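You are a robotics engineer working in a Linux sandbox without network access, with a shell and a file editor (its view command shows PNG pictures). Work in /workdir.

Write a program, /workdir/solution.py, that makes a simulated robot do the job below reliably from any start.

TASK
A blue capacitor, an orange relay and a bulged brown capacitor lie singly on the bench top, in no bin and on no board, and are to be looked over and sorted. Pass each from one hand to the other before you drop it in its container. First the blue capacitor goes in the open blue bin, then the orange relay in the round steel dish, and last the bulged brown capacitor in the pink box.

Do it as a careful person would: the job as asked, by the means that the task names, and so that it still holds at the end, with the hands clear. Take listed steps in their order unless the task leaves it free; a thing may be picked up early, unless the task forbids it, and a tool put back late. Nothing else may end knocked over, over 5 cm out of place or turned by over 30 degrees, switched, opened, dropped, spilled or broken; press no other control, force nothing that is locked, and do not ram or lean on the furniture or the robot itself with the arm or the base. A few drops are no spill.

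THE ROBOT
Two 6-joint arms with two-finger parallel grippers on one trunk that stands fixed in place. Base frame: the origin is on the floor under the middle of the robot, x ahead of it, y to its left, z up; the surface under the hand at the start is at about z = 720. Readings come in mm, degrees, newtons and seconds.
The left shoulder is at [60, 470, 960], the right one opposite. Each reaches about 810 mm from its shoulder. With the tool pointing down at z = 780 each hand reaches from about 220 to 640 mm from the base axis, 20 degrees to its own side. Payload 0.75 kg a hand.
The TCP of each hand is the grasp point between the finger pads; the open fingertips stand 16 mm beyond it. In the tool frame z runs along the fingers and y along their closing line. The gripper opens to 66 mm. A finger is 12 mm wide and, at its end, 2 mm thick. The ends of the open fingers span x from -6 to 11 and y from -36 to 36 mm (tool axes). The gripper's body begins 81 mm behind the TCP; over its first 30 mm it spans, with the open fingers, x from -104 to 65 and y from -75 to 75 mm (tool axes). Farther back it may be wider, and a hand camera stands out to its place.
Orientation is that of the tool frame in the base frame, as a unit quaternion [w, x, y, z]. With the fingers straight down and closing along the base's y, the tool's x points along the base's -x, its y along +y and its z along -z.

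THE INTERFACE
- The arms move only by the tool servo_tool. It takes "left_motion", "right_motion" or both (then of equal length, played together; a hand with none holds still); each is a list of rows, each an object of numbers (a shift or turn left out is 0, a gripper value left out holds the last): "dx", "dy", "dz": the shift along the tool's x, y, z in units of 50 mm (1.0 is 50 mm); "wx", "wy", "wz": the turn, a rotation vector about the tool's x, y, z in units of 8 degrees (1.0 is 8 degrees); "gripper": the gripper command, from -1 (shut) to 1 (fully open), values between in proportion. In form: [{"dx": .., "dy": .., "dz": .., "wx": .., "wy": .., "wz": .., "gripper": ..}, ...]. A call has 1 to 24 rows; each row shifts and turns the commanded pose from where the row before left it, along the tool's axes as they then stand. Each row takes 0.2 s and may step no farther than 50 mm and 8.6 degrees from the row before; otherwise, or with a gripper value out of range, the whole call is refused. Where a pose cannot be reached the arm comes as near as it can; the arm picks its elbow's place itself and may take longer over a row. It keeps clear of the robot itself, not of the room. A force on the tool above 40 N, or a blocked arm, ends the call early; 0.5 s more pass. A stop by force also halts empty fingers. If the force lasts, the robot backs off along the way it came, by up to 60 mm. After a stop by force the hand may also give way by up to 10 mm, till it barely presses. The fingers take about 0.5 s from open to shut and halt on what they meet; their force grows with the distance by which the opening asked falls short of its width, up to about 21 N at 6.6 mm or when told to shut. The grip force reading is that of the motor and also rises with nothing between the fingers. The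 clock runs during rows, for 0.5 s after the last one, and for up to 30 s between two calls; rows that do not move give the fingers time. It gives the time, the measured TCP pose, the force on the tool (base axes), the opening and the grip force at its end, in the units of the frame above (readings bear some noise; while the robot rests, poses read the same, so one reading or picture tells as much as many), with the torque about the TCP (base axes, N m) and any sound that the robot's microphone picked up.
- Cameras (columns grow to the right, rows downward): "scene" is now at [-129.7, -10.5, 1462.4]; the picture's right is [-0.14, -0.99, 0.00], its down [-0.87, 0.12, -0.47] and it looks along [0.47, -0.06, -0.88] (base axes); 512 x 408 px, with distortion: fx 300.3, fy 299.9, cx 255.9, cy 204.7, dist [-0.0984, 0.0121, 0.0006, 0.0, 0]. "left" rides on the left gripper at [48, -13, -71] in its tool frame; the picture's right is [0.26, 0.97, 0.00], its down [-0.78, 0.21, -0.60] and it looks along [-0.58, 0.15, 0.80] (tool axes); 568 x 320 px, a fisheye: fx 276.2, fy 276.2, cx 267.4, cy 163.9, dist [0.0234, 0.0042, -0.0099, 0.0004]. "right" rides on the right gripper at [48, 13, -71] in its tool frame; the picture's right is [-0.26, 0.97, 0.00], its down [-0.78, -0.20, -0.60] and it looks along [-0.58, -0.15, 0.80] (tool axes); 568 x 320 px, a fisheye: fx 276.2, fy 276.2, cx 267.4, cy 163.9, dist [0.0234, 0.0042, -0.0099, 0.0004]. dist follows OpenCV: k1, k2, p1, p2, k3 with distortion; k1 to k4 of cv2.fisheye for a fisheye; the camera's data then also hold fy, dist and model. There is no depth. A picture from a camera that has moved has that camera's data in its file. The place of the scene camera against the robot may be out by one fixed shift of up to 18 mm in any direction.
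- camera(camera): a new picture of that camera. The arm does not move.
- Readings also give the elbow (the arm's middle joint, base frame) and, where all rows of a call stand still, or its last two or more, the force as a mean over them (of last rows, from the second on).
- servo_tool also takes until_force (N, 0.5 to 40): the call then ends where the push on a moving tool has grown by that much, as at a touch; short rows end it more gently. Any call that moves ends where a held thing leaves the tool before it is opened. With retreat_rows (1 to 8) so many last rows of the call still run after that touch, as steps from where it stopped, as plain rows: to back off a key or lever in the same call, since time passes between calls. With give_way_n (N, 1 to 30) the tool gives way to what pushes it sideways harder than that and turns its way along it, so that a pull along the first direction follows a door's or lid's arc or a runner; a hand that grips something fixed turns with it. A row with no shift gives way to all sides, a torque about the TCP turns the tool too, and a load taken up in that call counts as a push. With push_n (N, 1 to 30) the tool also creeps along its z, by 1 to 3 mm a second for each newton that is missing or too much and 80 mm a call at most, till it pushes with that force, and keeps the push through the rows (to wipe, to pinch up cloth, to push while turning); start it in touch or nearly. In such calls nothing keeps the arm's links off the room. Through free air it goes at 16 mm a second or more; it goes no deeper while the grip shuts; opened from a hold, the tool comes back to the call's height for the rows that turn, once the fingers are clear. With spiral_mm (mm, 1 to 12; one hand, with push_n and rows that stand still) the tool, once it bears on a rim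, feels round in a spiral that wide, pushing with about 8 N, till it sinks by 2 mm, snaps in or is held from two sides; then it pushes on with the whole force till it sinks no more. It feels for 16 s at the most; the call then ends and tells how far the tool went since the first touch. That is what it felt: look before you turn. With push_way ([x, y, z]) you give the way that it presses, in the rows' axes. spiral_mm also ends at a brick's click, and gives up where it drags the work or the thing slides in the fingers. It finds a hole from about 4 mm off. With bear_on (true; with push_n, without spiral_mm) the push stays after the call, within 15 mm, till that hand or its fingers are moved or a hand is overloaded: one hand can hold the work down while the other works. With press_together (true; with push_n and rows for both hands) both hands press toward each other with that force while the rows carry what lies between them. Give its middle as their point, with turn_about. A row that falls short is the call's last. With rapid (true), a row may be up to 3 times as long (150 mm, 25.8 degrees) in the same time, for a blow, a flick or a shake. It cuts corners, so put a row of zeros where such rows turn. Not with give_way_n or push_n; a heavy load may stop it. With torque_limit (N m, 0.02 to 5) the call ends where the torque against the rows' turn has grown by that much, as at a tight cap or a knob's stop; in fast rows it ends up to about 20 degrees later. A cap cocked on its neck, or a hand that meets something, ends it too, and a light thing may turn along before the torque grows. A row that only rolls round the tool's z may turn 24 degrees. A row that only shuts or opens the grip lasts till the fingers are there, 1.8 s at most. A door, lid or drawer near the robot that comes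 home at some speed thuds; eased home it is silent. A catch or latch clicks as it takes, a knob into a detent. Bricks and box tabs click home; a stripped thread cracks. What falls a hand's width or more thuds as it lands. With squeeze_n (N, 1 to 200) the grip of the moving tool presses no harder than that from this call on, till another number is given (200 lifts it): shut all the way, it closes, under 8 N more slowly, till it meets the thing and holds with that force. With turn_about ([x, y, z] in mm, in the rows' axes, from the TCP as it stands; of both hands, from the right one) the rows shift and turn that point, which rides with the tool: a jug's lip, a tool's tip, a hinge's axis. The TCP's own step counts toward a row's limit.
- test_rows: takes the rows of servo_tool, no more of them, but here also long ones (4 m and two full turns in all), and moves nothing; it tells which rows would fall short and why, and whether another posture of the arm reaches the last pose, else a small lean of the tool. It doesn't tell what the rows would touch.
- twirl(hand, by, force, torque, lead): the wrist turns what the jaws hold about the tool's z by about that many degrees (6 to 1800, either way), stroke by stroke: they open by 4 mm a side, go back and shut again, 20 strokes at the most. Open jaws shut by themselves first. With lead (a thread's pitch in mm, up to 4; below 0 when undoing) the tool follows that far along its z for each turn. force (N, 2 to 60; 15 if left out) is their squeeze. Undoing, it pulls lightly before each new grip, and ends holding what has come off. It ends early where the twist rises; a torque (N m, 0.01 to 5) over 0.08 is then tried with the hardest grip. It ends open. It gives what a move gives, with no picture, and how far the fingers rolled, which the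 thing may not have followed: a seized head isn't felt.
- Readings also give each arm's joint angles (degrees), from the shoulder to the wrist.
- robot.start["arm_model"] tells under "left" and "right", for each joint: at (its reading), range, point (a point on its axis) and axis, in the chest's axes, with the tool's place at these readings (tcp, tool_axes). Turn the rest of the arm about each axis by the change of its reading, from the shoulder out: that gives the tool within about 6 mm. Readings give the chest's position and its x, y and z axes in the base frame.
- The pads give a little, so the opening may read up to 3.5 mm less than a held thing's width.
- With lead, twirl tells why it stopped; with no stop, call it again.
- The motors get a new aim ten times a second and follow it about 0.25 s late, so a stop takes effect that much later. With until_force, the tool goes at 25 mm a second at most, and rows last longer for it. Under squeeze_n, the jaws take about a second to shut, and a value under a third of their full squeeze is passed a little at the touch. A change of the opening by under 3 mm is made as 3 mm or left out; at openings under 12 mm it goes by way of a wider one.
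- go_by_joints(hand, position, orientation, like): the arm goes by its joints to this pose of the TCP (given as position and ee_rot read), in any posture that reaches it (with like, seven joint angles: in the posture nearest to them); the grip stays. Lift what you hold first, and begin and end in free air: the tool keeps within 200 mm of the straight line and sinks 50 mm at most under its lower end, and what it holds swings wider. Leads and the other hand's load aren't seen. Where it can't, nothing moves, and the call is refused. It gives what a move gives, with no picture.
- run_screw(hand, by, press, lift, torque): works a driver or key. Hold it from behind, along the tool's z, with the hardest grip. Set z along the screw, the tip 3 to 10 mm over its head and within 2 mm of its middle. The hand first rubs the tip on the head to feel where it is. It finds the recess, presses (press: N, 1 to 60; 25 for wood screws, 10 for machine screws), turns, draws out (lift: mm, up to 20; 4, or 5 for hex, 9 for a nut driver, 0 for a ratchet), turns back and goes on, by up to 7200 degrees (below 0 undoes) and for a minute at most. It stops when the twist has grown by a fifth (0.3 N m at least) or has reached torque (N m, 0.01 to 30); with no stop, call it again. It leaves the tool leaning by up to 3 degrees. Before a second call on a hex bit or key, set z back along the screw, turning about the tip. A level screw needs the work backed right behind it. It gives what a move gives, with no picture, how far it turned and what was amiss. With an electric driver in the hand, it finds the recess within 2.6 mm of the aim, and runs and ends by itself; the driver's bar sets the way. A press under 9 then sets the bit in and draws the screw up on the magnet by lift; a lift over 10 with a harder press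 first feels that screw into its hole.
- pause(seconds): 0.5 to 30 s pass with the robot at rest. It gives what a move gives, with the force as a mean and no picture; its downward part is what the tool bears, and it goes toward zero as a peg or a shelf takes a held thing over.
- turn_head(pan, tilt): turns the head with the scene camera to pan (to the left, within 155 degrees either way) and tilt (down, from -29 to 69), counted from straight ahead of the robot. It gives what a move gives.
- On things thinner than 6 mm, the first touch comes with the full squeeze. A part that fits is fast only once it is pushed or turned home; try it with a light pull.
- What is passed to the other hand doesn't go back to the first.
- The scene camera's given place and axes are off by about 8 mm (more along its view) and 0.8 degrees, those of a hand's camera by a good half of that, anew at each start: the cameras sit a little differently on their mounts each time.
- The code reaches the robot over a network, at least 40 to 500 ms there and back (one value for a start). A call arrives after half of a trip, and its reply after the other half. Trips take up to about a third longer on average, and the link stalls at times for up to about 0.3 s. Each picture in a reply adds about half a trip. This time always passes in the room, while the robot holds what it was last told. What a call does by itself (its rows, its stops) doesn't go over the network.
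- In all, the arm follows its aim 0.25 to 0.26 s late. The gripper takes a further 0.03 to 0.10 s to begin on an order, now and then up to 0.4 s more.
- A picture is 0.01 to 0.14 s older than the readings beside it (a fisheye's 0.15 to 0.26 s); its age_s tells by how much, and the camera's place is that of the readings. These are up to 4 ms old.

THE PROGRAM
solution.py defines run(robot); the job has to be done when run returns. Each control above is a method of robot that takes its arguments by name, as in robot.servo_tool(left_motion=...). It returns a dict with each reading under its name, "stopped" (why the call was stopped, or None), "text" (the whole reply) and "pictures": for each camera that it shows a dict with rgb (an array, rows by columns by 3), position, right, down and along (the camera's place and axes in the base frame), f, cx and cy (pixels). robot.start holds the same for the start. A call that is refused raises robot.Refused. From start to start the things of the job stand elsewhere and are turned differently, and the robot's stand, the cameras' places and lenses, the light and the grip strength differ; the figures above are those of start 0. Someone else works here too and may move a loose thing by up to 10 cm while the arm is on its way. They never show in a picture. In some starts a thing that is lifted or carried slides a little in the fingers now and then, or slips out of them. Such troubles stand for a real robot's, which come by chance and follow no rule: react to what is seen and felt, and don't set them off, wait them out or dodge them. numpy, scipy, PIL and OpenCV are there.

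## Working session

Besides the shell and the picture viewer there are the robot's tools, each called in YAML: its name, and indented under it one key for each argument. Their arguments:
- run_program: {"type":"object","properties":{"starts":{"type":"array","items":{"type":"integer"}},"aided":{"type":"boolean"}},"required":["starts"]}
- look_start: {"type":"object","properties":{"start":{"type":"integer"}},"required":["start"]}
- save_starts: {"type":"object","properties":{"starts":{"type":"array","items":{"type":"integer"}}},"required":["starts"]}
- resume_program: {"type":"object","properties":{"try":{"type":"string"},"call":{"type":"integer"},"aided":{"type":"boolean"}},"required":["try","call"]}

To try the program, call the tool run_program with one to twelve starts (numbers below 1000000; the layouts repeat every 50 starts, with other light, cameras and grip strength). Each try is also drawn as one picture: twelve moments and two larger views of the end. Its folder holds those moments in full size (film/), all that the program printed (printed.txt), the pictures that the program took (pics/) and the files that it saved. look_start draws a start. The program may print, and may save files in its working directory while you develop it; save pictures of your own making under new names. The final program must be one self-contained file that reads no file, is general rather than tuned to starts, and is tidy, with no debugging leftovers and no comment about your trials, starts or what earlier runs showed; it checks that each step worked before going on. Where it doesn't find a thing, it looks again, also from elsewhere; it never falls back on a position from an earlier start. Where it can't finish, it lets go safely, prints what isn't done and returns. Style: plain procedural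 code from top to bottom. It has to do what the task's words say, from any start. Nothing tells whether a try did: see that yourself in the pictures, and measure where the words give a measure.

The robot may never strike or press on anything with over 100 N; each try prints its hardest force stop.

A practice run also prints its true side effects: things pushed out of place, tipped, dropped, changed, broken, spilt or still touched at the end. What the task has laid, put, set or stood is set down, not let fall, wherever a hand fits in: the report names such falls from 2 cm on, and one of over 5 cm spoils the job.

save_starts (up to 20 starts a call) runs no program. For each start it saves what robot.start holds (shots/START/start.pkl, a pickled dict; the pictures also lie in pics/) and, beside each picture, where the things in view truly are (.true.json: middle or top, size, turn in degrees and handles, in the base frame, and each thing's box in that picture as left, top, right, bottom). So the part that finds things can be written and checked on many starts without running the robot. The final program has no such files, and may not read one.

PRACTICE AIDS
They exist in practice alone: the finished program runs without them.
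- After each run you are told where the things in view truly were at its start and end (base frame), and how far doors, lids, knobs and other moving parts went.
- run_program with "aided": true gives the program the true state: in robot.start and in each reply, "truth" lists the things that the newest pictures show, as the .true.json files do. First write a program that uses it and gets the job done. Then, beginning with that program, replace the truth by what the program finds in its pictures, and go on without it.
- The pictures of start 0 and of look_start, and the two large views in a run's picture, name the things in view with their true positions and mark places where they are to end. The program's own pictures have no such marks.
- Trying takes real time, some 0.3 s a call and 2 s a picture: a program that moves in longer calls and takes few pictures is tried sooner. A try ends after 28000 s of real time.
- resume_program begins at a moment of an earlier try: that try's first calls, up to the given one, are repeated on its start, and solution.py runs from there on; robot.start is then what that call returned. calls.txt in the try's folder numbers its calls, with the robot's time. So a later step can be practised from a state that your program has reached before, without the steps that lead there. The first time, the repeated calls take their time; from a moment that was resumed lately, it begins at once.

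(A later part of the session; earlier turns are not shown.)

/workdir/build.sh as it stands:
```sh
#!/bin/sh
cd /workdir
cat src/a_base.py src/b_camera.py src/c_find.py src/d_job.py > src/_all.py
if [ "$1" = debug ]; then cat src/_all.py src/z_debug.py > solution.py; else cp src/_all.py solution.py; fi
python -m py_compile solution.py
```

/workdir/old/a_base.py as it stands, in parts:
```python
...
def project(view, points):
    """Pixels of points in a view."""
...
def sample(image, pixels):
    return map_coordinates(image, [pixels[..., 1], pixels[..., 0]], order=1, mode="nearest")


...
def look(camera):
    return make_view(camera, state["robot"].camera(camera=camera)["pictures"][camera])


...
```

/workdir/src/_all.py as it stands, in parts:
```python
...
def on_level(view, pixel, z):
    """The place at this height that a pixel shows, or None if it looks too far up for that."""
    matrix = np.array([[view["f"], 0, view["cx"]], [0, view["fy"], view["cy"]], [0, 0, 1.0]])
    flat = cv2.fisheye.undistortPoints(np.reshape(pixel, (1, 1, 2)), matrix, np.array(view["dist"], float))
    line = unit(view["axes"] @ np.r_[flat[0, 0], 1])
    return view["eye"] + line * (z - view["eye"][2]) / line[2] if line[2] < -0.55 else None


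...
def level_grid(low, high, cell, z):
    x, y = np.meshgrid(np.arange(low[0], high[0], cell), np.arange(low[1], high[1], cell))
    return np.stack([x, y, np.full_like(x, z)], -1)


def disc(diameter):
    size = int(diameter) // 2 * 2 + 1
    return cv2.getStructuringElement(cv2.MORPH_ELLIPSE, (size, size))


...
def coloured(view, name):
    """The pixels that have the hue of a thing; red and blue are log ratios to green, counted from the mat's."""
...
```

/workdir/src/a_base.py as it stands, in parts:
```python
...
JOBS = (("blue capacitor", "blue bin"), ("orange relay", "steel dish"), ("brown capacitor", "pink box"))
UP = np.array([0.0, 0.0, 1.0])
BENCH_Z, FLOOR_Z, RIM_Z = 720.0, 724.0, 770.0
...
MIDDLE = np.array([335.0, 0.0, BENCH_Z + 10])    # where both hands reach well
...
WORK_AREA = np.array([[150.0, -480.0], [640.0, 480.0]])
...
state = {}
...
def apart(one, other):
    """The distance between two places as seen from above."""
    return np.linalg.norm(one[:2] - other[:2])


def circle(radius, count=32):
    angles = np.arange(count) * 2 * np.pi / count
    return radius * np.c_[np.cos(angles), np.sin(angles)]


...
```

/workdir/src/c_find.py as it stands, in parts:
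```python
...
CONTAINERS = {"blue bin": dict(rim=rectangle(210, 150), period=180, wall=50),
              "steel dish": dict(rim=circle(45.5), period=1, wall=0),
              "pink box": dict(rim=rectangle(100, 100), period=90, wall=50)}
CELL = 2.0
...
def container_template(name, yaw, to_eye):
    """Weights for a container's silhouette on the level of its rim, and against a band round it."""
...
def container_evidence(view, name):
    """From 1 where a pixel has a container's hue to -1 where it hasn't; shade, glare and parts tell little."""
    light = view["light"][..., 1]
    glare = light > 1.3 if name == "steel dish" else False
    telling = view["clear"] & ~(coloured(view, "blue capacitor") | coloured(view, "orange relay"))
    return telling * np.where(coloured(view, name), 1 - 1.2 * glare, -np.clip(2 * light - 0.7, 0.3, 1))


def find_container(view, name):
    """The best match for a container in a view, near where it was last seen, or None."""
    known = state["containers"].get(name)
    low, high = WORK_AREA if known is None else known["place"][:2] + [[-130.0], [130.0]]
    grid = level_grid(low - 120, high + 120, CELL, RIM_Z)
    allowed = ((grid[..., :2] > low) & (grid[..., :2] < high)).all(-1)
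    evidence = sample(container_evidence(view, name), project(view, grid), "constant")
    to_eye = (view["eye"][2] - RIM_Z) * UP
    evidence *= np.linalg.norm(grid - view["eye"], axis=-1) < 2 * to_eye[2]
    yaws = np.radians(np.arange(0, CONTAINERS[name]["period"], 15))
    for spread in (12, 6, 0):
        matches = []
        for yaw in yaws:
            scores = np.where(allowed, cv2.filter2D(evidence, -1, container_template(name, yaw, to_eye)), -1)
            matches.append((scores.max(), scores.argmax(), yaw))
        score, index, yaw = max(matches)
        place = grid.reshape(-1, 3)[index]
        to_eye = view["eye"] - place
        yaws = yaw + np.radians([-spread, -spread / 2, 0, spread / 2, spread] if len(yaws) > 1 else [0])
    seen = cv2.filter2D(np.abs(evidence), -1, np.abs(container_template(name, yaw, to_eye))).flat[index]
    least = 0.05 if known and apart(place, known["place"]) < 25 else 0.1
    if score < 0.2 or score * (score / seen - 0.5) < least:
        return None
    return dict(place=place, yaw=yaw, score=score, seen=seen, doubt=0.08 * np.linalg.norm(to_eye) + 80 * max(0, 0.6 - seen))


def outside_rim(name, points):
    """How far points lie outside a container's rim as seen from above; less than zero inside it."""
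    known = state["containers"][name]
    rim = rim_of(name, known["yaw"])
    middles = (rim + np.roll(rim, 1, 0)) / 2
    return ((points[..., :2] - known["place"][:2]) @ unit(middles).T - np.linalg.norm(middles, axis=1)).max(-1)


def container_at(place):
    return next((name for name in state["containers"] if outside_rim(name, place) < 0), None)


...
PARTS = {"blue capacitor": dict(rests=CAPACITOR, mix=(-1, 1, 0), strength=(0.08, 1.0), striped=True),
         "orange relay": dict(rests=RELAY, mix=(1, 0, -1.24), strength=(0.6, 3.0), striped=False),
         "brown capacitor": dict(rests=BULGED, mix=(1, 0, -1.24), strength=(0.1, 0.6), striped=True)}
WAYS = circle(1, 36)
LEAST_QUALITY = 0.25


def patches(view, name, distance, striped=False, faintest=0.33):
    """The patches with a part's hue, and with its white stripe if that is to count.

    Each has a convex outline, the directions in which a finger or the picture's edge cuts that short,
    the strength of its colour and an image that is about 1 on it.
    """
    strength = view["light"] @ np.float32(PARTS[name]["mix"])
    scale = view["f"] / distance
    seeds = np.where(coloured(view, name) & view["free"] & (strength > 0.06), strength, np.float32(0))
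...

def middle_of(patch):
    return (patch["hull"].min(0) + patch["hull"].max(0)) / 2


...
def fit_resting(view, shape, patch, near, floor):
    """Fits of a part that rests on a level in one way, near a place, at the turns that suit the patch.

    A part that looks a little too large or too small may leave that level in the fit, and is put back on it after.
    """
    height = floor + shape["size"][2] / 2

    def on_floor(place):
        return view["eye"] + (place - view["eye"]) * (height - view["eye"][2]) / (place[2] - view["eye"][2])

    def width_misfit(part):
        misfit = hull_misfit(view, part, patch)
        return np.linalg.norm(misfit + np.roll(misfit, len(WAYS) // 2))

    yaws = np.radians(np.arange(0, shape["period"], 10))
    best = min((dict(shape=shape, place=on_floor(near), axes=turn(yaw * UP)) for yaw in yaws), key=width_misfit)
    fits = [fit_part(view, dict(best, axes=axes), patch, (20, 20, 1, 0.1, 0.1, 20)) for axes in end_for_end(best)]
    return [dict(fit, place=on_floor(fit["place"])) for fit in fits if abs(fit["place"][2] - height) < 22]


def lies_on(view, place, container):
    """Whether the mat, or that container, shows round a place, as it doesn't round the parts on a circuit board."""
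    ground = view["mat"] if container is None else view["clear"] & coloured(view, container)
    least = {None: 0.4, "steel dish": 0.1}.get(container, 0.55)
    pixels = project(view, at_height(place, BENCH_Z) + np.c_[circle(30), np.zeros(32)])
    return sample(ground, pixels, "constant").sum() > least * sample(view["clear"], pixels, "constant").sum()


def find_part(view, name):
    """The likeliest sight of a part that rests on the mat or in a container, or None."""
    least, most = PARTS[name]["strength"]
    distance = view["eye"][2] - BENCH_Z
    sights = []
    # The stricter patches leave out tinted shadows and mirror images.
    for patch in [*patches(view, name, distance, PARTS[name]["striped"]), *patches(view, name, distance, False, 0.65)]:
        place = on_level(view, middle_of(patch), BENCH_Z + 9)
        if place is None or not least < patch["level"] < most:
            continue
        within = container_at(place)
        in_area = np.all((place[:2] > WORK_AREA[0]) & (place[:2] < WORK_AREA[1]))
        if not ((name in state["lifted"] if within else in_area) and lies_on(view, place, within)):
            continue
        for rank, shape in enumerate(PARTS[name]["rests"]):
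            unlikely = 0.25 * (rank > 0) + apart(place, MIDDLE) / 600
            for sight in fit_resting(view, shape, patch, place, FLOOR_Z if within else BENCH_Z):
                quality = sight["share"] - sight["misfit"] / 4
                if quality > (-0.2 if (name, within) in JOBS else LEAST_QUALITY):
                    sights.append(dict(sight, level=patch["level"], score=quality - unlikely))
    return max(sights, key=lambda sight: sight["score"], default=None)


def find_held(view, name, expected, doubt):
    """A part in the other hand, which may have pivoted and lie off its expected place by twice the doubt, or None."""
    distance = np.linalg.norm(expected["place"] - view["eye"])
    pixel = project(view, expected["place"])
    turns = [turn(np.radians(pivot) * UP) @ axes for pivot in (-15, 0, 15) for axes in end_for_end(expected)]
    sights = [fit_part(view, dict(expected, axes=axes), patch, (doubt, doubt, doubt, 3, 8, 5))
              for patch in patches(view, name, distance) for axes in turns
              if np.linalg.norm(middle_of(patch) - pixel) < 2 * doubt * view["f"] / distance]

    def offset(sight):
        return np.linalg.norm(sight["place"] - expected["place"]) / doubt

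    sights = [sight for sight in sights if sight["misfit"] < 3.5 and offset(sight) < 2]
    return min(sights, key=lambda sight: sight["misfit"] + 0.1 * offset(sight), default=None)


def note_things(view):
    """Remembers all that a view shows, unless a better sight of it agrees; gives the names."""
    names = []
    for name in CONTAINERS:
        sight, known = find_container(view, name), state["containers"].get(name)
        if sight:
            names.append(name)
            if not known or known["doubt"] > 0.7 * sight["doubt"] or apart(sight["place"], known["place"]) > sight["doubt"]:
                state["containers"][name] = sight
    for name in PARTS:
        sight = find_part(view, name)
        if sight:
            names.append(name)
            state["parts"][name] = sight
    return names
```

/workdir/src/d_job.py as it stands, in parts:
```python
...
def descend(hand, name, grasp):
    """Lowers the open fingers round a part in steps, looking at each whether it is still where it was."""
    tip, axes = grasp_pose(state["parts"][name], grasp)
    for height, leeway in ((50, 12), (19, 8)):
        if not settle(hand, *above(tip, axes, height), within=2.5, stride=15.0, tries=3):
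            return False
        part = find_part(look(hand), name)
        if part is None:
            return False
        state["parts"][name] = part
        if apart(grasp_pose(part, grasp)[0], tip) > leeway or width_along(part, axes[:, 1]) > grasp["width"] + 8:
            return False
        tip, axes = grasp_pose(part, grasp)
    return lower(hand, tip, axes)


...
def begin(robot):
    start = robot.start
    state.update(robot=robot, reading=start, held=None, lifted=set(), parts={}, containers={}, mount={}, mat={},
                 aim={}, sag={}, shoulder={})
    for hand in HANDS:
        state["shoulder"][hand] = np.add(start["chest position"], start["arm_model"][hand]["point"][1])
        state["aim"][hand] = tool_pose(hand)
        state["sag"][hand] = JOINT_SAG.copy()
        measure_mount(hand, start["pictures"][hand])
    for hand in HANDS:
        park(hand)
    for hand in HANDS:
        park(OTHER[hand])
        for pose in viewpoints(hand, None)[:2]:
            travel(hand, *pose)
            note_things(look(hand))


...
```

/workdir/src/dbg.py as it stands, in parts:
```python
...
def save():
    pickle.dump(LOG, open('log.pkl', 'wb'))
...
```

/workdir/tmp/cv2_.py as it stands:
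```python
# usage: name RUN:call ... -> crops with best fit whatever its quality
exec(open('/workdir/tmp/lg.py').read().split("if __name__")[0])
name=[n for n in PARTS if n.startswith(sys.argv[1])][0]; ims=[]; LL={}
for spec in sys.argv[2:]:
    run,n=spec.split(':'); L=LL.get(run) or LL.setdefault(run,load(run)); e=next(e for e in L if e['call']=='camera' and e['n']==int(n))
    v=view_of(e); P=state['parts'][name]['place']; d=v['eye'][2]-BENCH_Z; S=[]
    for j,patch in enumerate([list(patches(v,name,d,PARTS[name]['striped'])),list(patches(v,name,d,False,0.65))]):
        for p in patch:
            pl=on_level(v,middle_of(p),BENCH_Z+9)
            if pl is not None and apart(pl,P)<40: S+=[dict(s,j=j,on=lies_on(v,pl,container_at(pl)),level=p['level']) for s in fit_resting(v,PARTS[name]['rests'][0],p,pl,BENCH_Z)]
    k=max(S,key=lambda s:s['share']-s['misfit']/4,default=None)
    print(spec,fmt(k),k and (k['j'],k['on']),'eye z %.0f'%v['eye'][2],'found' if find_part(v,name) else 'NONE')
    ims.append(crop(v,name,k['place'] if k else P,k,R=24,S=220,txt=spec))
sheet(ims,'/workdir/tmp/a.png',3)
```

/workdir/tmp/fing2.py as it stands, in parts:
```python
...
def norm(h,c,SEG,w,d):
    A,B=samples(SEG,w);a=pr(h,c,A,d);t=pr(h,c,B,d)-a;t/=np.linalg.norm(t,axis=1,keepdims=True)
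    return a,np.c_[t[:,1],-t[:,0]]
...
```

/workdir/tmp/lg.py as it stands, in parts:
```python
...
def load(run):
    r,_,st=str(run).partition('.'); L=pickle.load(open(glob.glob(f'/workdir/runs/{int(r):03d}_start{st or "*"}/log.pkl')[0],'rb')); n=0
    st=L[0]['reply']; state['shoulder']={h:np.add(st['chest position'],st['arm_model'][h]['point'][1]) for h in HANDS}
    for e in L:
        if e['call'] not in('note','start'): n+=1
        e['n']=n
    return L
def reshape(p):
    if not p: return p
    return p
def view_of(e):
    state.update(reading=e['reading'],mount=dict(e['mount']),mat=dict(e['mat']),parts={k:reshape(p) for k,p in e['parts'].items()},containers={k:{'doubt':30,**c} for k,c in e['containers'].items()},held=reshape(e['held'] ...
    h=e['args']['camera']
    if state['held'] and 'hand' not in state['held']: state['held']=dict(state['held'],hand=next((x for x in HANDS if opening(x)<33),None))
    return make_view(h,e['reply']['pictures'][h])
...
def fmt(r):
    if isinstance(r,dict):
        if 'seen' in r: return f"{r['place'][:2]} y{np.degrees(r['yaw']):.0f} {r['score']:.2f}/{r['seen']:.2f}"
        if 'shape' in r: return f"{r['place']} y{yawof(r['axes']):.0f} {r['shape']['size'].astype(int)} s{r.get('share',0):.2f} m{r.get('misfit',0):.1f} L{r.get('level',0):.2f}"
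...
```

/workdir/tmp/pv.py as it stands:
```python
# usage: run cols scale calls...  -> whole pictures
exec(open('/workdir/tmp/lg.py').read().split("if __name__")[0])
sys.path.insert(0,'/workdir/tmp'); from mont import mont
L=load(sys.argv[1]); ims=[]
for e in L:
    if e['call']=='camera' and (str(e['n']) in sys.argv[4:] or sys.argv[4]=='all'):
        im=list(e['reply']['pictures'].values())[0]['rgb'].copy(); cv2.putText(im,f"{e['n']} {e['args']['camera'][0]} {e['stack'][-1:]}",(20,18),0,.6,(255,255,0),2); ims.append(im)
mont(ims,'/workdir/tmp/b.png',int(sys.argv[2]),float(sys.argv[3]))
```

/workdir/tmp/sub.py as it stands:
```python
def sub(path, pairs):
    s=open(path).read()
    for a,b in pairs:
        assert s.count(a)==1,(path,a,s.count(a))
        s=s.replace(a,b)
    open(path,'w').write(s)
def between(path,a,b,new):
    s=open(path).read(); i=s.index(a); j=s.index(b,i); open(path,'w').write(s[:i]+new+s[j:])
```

View /workdir/tmp/c.png

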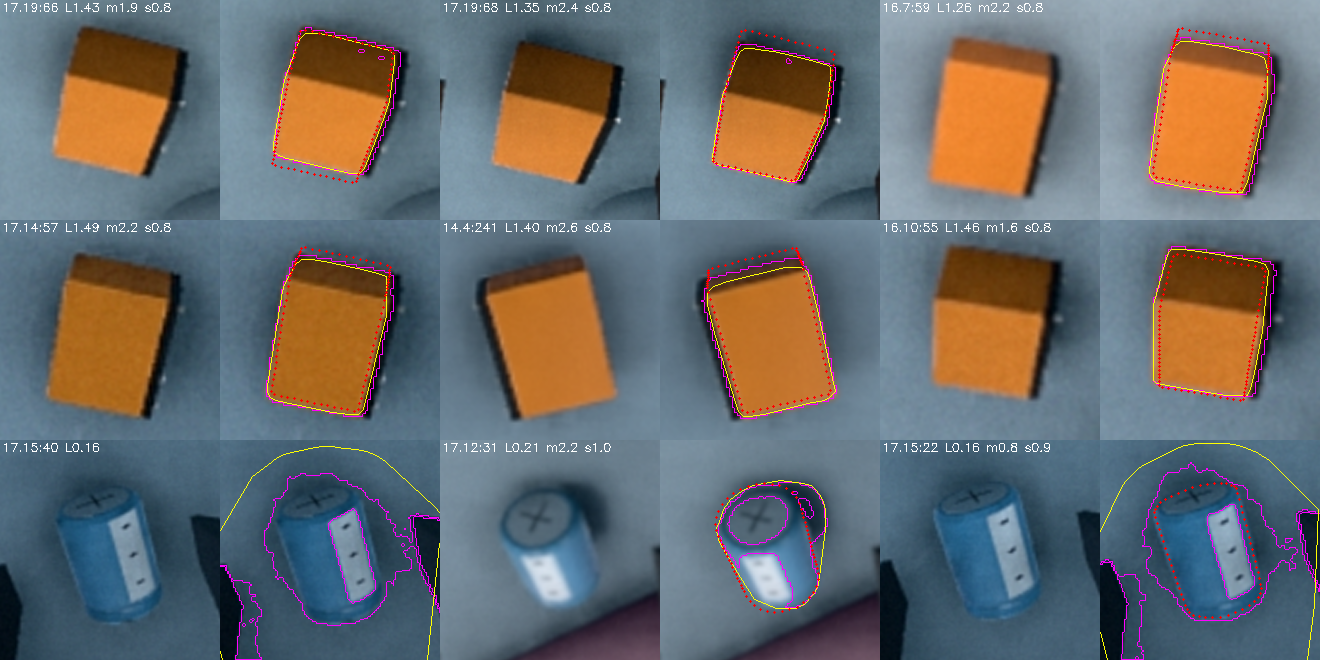

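```bash
cd /workdir; cat > tmp/e.py <<'EOF'
exec(open('/workdir/tmp/sub.py').read())
between('src/c_find.py','def patches(','def middle_of(','''def patches(view, name, distance, striped=False, strict=False):
    """The patches with a part's hue; with its white stripe if striped, without tinted shade and mirror images if strict.

    Each has a convex outline, the directions in which a finger or the picture's edge cuts that short,
    the strength of its colour and an image that is about 1 on it.
    """
    strength = view["light"] @ np.float32(PARTS[name]["mix"])
    scale = view["f"] / distance
    faintest, window = (0.65, 50) if strict else (0.33, 16)
    seeds = np.where(coloured(view, name) & view["free"] & (strength > 0.06), strength, np.float32(0))
    seeds = cv2.morphologyEx(seeds, cv2.MORPH_OPEN, np.ones((2, 2)))
    seeds = np.uint8(seeds > faintest * cv2.dilate(seeds, np.ones((int(window * scale) + 1,) * 2)))
    gap = disc((11 if PARTS[name]["striped"] else 2) * scale)
    count, labels, stats, _ = cv2.connectedComponentsWithStats(cv2.morphologyEx(seeds, cv2.MORPH_CLOSE, gap))
    for label in range(1, count):
        core = seeds * (labels == label)
        if not (25 < stats[label, cv2.CC_STAT_AREA] / scale ** 2 < 2000 and core.any()):
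            continue
        level = np.percentile(strength[core > 0], 60)
        image = np.clip(strength / level, -0.5, 1)
        near = cv2.dilate(core, disc(5))
        if striped:
            near = cv2.dilate(core, disc(18 * scale)) * ((near > 0) | (view["red"] < 0.22)) * ~coloured(view, "blue bin")
            pale = view["light"][..., 0] / np.percentile(view["light"][..., 0][near > 0], 60)
            image = np.maximum(image, np.clip((pale - 1.15) / 0.25, 0, 1)) * near
            image = cv2.morphologyEx(image, cv2.MORPH_CLOSE, disc(2 + 2 * scale))
        pieces = cv2.connectedComponents(near * view["free"] * (image > faintest))[1]
        shares = np.bincount(pieces[core > 0], minlength=pieces.max() + 1) / core.sum()
        body = cv2.findNonZero(np.uint8((shares[pieces] > 0.08) & (pieces > 0)))
        if body is not None:
            hull = cv2.convexHull(body)[:, 0]
            farthest = hull[(hull @ WAYS.T).argmax(0)]
            cut = ~view["inner"][farthest[:, 1], farthest[:, 0]]
            if cut.mean() < 0.7:
                yield dict(hull=hull.astype(float), cut=cut, level=level, image=image, strict=strict)


''')
between('src/c_find.py','def find_part(','def find_held(','''def find_part(view, name):
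    """The likeliest sight of a part that rests on the mat or, once it has been lifted, in a container; or None."""
    least, most = PARTS[name]["strength"]
    distance, lifted = view["eye"][2] - BENCH_Z, name in state["lifted"]
    sights = []
    for patch in [*patches(view, name, distance, PARTS[name]["striped"]), *patches(view, name, distance, strict=True)]:
        place = on_level(view, middle_of(patch), BENCH_Z + 9)
        if place is None or not least < patch["level"] < most:
            continue
        within = container_at(place)
        if not ((lifted if within else in_work_area(place)) and lies_on(view, place, within)):
            continue
        for rank, shape in enumerate(PARTS[name]["rests"]):
            unlikely = (rank > 0) * (0.25 if lifted else 0.6) + 0.2 * patch["strict"] + apart(place, MIDDLE) / 600
            for sight in fit_resting(view, shape, patch, place, FLOOR_Z if within else BENCH_Z):
                quality = sight["share"] - sight["misfit"] / 4
                if quality > (-0.2 if (name, within) in JOBS else 0.2):
                    sights.append(dict(sight, score=quality - unlikely))
    return max(sights, key=lambda sight: sight["score"], default=None)


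def still_there(view, name):
    """Whether a part's hue shows where the part was last seen."""
    middle = state["parts"][name]["place"] + level_grid((-6.0, -6.0), (7.0, 7.0), 2, 4.0)
    return sample(coloured(view, name), project(view, middle)).mean() > 0.3


''')
sub('src/c_find.py',[("LEAST_QUALITY = 0.25\n",""),("(20, 20, 1, 0.1, 0.1, 20)","(20, 20, 1, 2, 2, 20)")])
sub('src/a_base.py',[('''def circle(''','''def in_work_area(places):
    return ((places[..., :2] > WORK_AREA[0]) & (places[..., :2] < WORK_AREA[1])).all(-1)


def circle(''')])
sub('src/d_job.py',[('''        part = find_part(look(hand), name)
        if part is None:
            return False
        state["parts"][name] = part
''','''        view = look(hand)
        part = find_part(view, name) or still_there(view, name) and state["parts"][name]
        if not part:
            return False
        state["parts"][name] = part
''')])
between('src/c_find.py','def find_container(','def outside_rim(','''def find_container(view, name):
    """The best match for a container in a view, or None. Far from its last place it has to beat all matches so far."""
    known = state["containers"].get(name)
    to_eye = (view["eye"][2] - RIM_Z) * UP
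    low, high = np.clip(view["eye"][:2] + np.array([[-2], [2]]) * to_eye[2], *WORK_AREA)
    grid = level_grid(low - 120, high + 120, CELL, RIM_Z)
    allowed = in_work_area(grid)
    for place in state["ruled_out"][name]:
        allowed &= np.linalg.norm(grid - place, axis=-1) > 45
    near = np.linalg.norm(grid - known["place"], axis=-1) < 130 if known else False
    to_beat = np.where(allowed, np.where(near, 0, state["best_match"][name]), 1)
    evidence = sample(container_evidence(view, name), project(view, grid), "constant")
    evidence *= np.linalg.norm(grid - view["eye"], axis=-1) < 2 * to_eye[2]
    yaws = np.radians(np.arange(0, CONTAINERS[name]["period"], 15))
    for spread in (12, 6, 0):
        matches = []
        for yaw in yaws:
            scores = cv2.filter2D(evidence, -1, container_template(name, yaw, to_eye))
            scores *= scores > to_beat
            matches.append((scores.max(), scores.argmax(), yaw))
        score, index, yaw = max(matches)
        if score < 0.1:
            return None
        place = grid.reshape(-1, 3)[index]
        to_eye = view["eye"] - place
        yaws = yaw + np.radians([-spread, -spread / 2, 0, spread / 2, spread] if len(yaws) > 1 else [0])
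    seen = cv2.filter2D(np.abs(evidence), -1, np.abs(container_template(name, yaw, to_eye))).flat[index]
    least = 0.05 if known and apart(place, known["place"]) < 25 else 0.1
    if score < 0.2 or score * (score / seen - 0.5) < least:
        return None
    doubt = 0.08 * np.linalg.norm(to_eye) + 80 * max(0, 0.6 - seen)
    return dict(place=place, yaw=yaw, score=score, seen=seen, doubt=doubt)


''')
sub('src/c_find.py',[('''            names.append(name)
            if not known''','''            names.append(name)
            state["best_match"][name] = max(state["best_match"][name], sight["score"])
            if not known''')])
sub('src/d_job.py',[("aim={}, sag={}, shoulder={})","aim={}, sag={}, shoulder={}, best_match=dict.fromkeys(CONTAINERS, 0.0),\n                 ruled_out={name: [] for name in CONTAINERS})")])
EOF
python tmp/e.py; ./build.sh debug; sed -i "s/patches(v,name,d,False,0.65)/patches(v,name,d,strict=True)/" tmp/cv2_.py
cat > tmp/cr.py <<'EOF'
# replay container search over all looks of runs
exec(open('/workdir/tmp/lg.py').read().split("if __name__")[0])
from multiprocessing import Pool
def job(run):
    cv2.setNumThreads(1); L=load(run); out=[]; C={}; B=dict.fromkeys(CONTAINERS,0.); end=L[-1] if 'containers' in L[-1] else next(e for e in L[::-1] if 'containers' in e)
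    for i,e in enumerate(L):
        if e['call']=='camera' and e['stack'][-1:] not in (['reach_in'],['descend']) and e['n']<200:
            v=view_of(e); state.update(containers=C,best_match=B,ruled_out={n:[] for n in CONTAINERS})
            tgt=next((x['args'][2] for x in L[i:] if x['call']=='note' and x['name']=='put_in'),None) if 'put_in' in e['stack'] else None
            for name in CONTAINERS:
                k=find_container(v,name); known=C.get(name)
                state.update(containers={},best_match=dict.fromkeys(CONTAINERS,0.)); g=find_container(v,name) if name=='steel dish' else None; state.update(containers=C,best_match=B)
                if k:
                    B[name]=max(B[name],k['score'])
                    if not known or known["doubt"] > 0.7 * k["doubt"] or apart(k["place"], known["place"]) > k["doubt"]: C[name]=k
                out.append(dict(run=run,n=e['n'],name=name,where=(e['stack'] or [''])[-1],target=name==tgt,new=k,glob=g,prev=known,best=B[name],final=end['containers'][name]['place']))
    return out
runs=[f"{int(d[:3])}.{d.split('start')[1]}" for d in sorted(__import__('os').listdir('/workdir/runs')) if int(d[:3]) in map(int,sys.argv[1].split(','))]
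with Pool(2) as p: res=sum(p.map(job,runs,1),[])
pickle.dump(res,open('/workdir/tmp/resc.pkl','wb'))
for name in CONTAINERS:
    R=[r for r in res if r['name']==name]
    print(name,'jumps',[f"{r['run']}:{r['n']} {fmt(r['new'])}" for r in R if r['new'] and r['prev'] and apart(r['new']['place'],r['prev']['place'])>55])
    for w in('search','put_in'): print('  ',w,sorted(round(float(r['new']['score']),2) if r['new'] else 0 for r in R if r['target'] and r['where']==w))
    print('   best after survey',sorted(round(float(max(r['best'] for r in R if r['run']==run and r['where']=='')),2) for run in runs))
print('false',[f"{r['run']}:{r['n']} {fmt(r['glob'])}" for r in res if r['glob'] and apart(r['glob']['place'],r['final'] if r['run']!='17.16' else np.array([485,-73.]))>60])
EOF
time python tmp/cr.py 15,16,17
```

```text
blue bin jumps ['16.4:14 [374. 208.] y96 0.29/0.34', '16.4:43 [324.  171.2] y12 0.38/0.39', '17.19:44 [376.   91.8] y150 0.38/0.42', '17.19:60 [326.  119.4] y153 0.35/0.38']
   search [0, 0, 0, 0.28, 0.38, 0.38, 0.38, 0.38, 0.41, 0.41, 0.42, 0.42, 0.43, 0.43, 0.43, 0.43, 0.44, 0.44, 0.44, 0.44, 0.45, 0.45, 0.45, 0.46, 0.47, 0.53]
   put_in [0, 0, 0.26, 0.27, 0.28, 0.28, 0.33, 0.33, 0.34, 0.34, 0.34, 0.34, 0.35, 0.35, 0.36, 0.36, 0.37, 0.37, 0.37, 0.37, 0.38, 0.41, 0.46]
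   best after survey [0.51, 0.58, 0.6, 0.63, 0.68, 0.69, 0.7, 0.71, 0.72, 0.72, 0.73, 0.73, 0.77, 0.78, 0.8, 0.82, 0.83]
steel dish jumps ['16.9:12 [398. -66.] y0 0.68/0.72']
   search [0, 0, 0, 0, 0, 0, 0.28, 0.5, 0.53, 0.54, 0.54, 0.57, 0.57, 0.59, 0.61, 0.63, 0.64, 0.64, 0.65, 0.65, 0.67, 0.7, 0.74, 0.74, 0.75]
   put_in [0, 0, 0.38, 0.39, 0.4, 0.42, 0.43, 0.45, 0.45, 0.46, 0.47, 0.47, 0.48, 0.49, 0.49, 0.5, 0.53]
   best after survey [0.28, 0.42, 0.42, 0.47, 0.47, 0.57, 0.57, 0.63, 0.64, 0.64, 0.66, 0.66, 0.71, 0.71, 0.72, 0.78, 0.9]
pink box jumps ['16.9:12 [ 320. -264.] y78 0.59/0.67']
   search [0.51, 0.53, 0.54, 0.54, 0.54, 0.56, 0.56, 0.57, 0.6, 0.61, 0.62, 0.62, 0.65, 0.65]
   put_in [0.39, 0.4, 0.41, 0.41, 0.41, 0.43, 0.43, 0.45, 0.45, 0.47, 0.48, 0.49, 0.51, 0.51]
   best after survey [0.68, 0.69, 0.71, 0.75, 0.78, 0.82, 0.84, 0.84, 0.85, 0.85, 0.85, 0.86, 0.87, 0.88, 0.88, 0.93, 0.93]
false ['17.11:51 [468.  329.6] y0 0.38/0.50', '17.11:60 [470.  330.2] y0 0.42/0.56', '17.12:83 [450.  270.2] y0 0.41/0.54']
real	1m29.365s
user	2m49.200s
sys	0m1.666s
```

```bash
cd /workdir; python - <<'EOF'
exec(open('/workdir/tmp/lg.py').read().split("if __name__")[0])
res=pickle.load(open('/workdir/tmp/resc.pkl','rb'))
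for run,name in (('17.19','blue bin'),('17.16','steel dish')):
    print(run,[f"{r['n']}{r['where'][:3]} {fmt(r['new'])}" for r in res if r['run']==run and r['name']==name and (r['new'] or r['target']) and r['n']<70])
print([f"{r['run']}:{r['n']} {r['name'][:4]} {fmt(r['new'])}" for r in res if r['target'] and (not r['new'] or r['new']['score']<0.3) and r['run']!='17.16'])
EOF
python tmp/pv.py 17.19 2 0.7 44 46 48 50; cp tmp/b.png tmp/d.png;  python tmp/pv.py 17.11 2 0.7 51 60; python - <<'EOF'
from PIL import Image; import numpy as np
Image.fromarray(np.vstack([np.array(Image.open(f'/workdir/tmp/{i}.png')) for i in 'db'])).save('/workdir/tmp/c.png')
EOF
```

```text
17.19 ['6 [318.  121.5] y150 0.73/0.77', '8 [332.   87.3] y57 0.37/0.41', '12 [294.  88.] y60 0.42/0.56', '44sea [376.   91.8] y150 0.38/0.42', '47put None', '50sea [390.   82.6] y147 0.28/0.35', '52put None', '60sea [326.  119.4] y153 0.35/0.38']
17.16 ['12 [498. -66.] y0 0.64/0.75', '14 [482. -74.] y0 0.36/0.39', '58hov [486.  -62.6] y0 0.43/0.45']
['17.11:48 blue [318.  251.7] y168 0.27/0.28', '17.11:51 blue None', '17.11:55 blue [318. 252.] y168 0.28/0.29', '17.11:58 blue None', '17.11:63 blue [316. 249.] y174 0.26/0.28', '17.11:66 blue None', '17.11:70 blue [318.  253.5] y168 0.28/0.29', '17.19:47 blue None', '17.19:50 blue [390.   82.6] y147 0.28/0.35', '17.19:52 blue None']
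```

View /workdir/tmp/c.png

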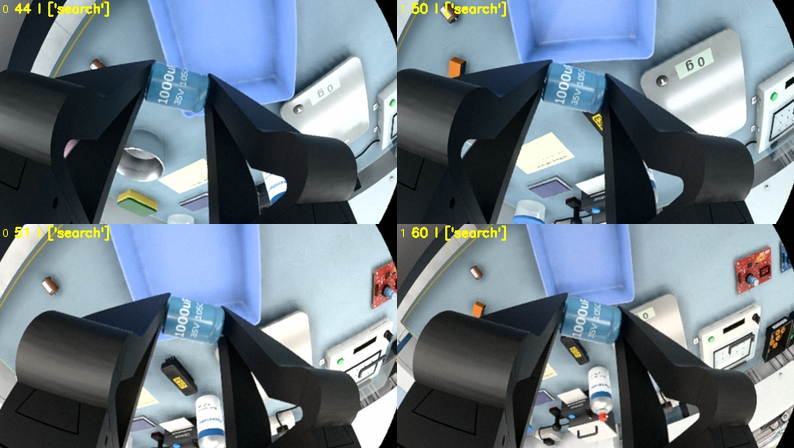

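```bash
cd /workdir; cat tmp/ce.py | head -8; cat > tmp/e.py <<'EOF'
exec(open('/workdir/tmp/sub.py').read())
between('src/c_find.py','def find_container(','def outside_rim(','''def find_container(view, name):
    """The best match for a container in a view, or None. Far from its last place it has to beat all matches so far."""
    known = state["containers"].get(name)
    to_eye = (view["eye"][2] - RIM_Z) * UP
    low, high = np.clip(view["eye"][:2] + np.array([[-2], [2]]) * to_eye[2], *WORK_AREA)
    grid = level_grid(low - 120, high + 120, CELL, RIM_Z)
    moved = np.linalg.norm(grid - known["place"], axis=-1) if known else np.zeros(grid.shape[:2])
    to_beat = np.where(moved < 130, 0.15, state["best_match"][name]) + ~in_work_area(grid)
    for place in state["ruled_out"][name]:
        to_beat += np.linalg.norm(grid - place, axis=-1) < 45
    evidence = sample(container_evidence(view, name), project(view, grid), "constant")
    evidence *= np.linalg.norm(grid - view["eye"], axis=-1) < 2 * to_eye[2]
    yaws = np.radians(np.arange(0, CONTAINERS[name]["period"], 15))
    for spread in (12, 6, 0):
        matches = []
        for yaw in yaws:
            template = container_template(name, yaw, to_eye)
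            score, seen = cv2.filter2D(evidence, -1, template), cv2.filter2D(np.abs(evidence), -1, np.abs(template))
            merit = np.where(score > to_beat, score - LAM * (seen - score) - PULL * np.minimum(moved, 60), -9)
            index = merit.argmax()
            matches.append((merit.flat[index], score.flat[index], seen.flat[index], index, yaw))
        merit, score, seen, index, yaw = max(matches)
        if merit == -9:
            return None
        place = grid.reshape(-1, 3)[index]
        to_eye = view["eye"] - place
        yaws = yaw + np.radians([-spread, -spread / 2, 0, spread / 2, spread] if len(yaws) > 1 else [0])
    least = 0.05 if known and apart(place, known["place"]) < 25 else 0.1
    if score < 0.2 or score * (score / seen - 0.5) < least:
        return None
    doubt = 0.08 * np.linalg.norm(to_eye) + 80 * max(0, 0.6 - seen)
    return dict(place=place, yaw=yaw, score=score, doubt=doubt, seen=seen)


''')
EOF
python tmp/e.py; ./build.sh debug
cat > tmp/cr2.py <<'EOF'
exec(open('/workdir/tmp/lg.py').read().split("if __name__")[0])
import json,os
from multiprocessing import Pool
KEY={'blue bin':'blue parts bin','steel dish':'steel dish','pink box':'pink antistatic box'}
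def truth(st):
    T={}
    for f in glob.glob(f'/workdir/shots/{st}/**/*.true.json',recursive=True):
        d=json.load(open(f)); d=d if isinstance(d,list) else d.get('things',d.get('truth'))
        for t in d: T[t['name']]=t
    return {n:np.array(T[k]['centre']) for n,k in KEY.items() if k in T}
def job(run):
    global LAM,PULL
    cv2.setNumThreads(1); L=load(run); out=[]; T=truth(run.split('.')[1])
    V=[(e,view_of(e),next((x['args'][2] for x in L[i:] if x['call']=='note' and x['name']=='put_in'),None) if 'put_in' in e['stack'] else None) for i,e in enumerate(L) if e['call']=='camera' and ('put_in' in e['stack'] or not e['stack'])]
    for LAM,PULL in VARS:
        C={}; B=dict.fromkeys(CONTAINERS,0.); state.update(containers=C,best_match=B,ruled_out={n:[] for n in CONTAINERS})
        for e,v,tgt in V:
            for name in [tgt] if tgt else CONTAINERS:
                k=find_container(v,name); known=C.get(name)
                if k:
                    B[name]=max(B[name],k['score'])
                    if not known or known["doubt"] > 0.7 * k["doubt"] or apart(k["place"], known["place"]) > k["doubt"]: C[name]=k
                out.append(dict(var=(LAM,PULL),run=run,n=e['n'],name=name,where=(e['stack'] or ['survey'])[-1],new=k,err=k and name in T and apart(k['place'],T[name])))
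    return out
VARS=eval(sys.argv[2])
runs=[f"{int(d[:3])}.{d.split('start')[1]}" for d in sorted(os.listdir('/workdir/runs')) if int(d[:3]) in map(int,sys.argv[1].split(','))]
with Pool(2) as p: res=sum(p.map(job,runs,1),[])
for var in VARS:
  print(var)
  for name in CONTAINERS:
    print('  ',name,' | '.join(f"{w} {sum(bool(r['new']) for r in R)}/{len(R)} {np.percentile([r['err'] for r in R if r['new']],[50,90,100])}" for w in('survey','search','put_in') for R in [[r for r in res if r['var']==var and r['name']==name and r['where']==w and not(r['run']=='17.16' and w!='survey')]]),[f"{r['run']}:{r['n']}" for r in res if r['var']==var and r['name']==name and r['new'] and r['err']>(50 if r['where']=='survey' else 22)])
EOF
time python tmp/cr2.py 16,17 "[(0,0),(0,.0004),(1,.0002),(2,.0002),(4,.0002)]"
```

```text
exec(open('/workdir/tmp/cs.py').read().split("if __name__=='__main__':\n  L=")[0])
import json, multiprocessing as mp
TN={'blue bin':'blue parts bin','pink box':'pink antistatic box','steel dish':'steel dish'}
def one(run):
    cv2.setNumThreads(1)
    L=load(run); s=int(run.split('.')[1])%50; T={t['name']:np.array(t['centre'][:2]) for t in json.load(open(f'/workdir/shots/{s}/pics/000_scene.true.json'))['things']}
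    out=[]
    for e in L:
(0, 0)
   blue bin survey 44/56 [16.9 38.4 58.8] | search 19/22 [17.3 40.6 75.8] | put_in 17/19 [ 6.1 23.8 25.2] ['16.4:14', '16.9:45', '16.9:50', '16.9:53', '16.9:55', '16.9:60', '17.11:60', '17.11:68', '17.12:83', '17.19:44', '17.19:50']
   steel dish survey 33/56 [12.9 20.  46.9] | search 12/12 [6.1 8.1 9.3] | put_in 12/12 [4.4 6.8 7.7] ['17.16:90', '17.16:100', '17.16:102', '17.16:104']
   pink box survey 33/56 [14.8 29.8 66. ] | search 12/12 [ 7.1 11.  21.3] | put_in 12/12 [ 5.3  6.5 10.8] ['16.9:6']
(0, 0.0004)
   blue bin survey 44/56 [16.5 36.4 58.8] | search 21/22 [10.5 25.6 29. ] | put_in 19/19 [ 5.7 23.1 23.4] ['16.4:14', '16.4:43', '16.9:45', '16.9:50', '16.9:53', '16.9:55', '16.9:60', '17.12:83']
   steel dish survey 34/56 [12.9 25.7 46.9] | search 12/12 [6.1 8.1 9.3] | put_in 12/12 [4.4 6.8 7.7] ['17.16:90', '17.16:100', '17.16:102', '17.16:104']
   pink box survey 34/56 [14.9 29.8 66. ] | search 12/12 [ 7.1 11.  21.3] | put_in 12/12 [ 5.3 10.4 11.2] ['16.9:6']
(1, 0.0002)
   blue bin survey 45/56 [17.6 38.2 61. ] | search 22/22 [ 9.3 31.3 35. ] | put_in 19/19 [ 6.8 23.6 24.8] ['16.9:43', '16.9:45', '16.9:48', '16.9:50', '16.9:53', '16.9:55', '16.9:58', '16.9:60', '17.12:83', '17.19:14']
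   steel dish survey 42/56 [ 13.3  32.7 293.3] | search 12/12 [6.1 8.1 9.3] | put_in 12/12 [4.4 6.8 7.7] ['17.16:6', '17.16:90', '17.16:100', '17.16:102', '17.16:104']
   pink box survey 38/56 [14.3 29.4 59.7] | search 12/12 [ 7.1 11.  21.3] | put_in 12/12 [5.3 6.6 9. ] ['16.9:6']
(2, 0.0002)
   blue bin survey 44/56 [16.2 38.6 61. ] | search 22/22 [ 7.6 31.3 32.8] | put_in 18/19 [ 6.4 23.3 24.8] ['16.9:43', '16.9:45', '16.9:48', '16.9:50', '16.9:53', '16.9:55', '16.9:58', '16.9:60', '17.12:83', '17.19:14']
   steel dish survey 40/56 [ 13.3  32.8 293.3] | search 12/12 [6.1 8.1 9.3] | put_in 12/12 [4.4 6.8 7.7] ['17.16:6', '17.16:90', '17.16:100', '17.16:102', '17.16:104']
   pink box survey 33/56 [13.9 31.9 57.9] | search 12/12 [ 7.1 11.  21.3] | put_in 12/12 [4.5 6.6 9. ] ['16.9:6']
(4, 0.0002)
   blue bin survey 40/56 [17.8 37.6 48.3] | search 22/22 [ 7.6 31.3 32.8] | put_in 18/19 [ 6.4 23.3 24.8] ['16.9:43', '16.9:45', '16.9:48', '16.9:50', '16.9:53', '16.9:55', '16.9:58', '16.9:60', '17.12:83']
   steel dish survey 37/56 [13.  23.4 45.4] | search 12/12 [6.1 8.1 9.3] | put_in 12/12 [4.4 6.8 7.7] ['17.16:90', '17.16:100', '17.16:102', '17.16:104']
   pink box survey 23/56 [12.2 33.6 57.9] | search 12/12 [ 7.1 11.1 21.3] | put_in 12/12 [4.5 6.6 9. ] ['16.9:6']
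real	3m24.704s
user	6m26.043s
sys	0m2.406s
```

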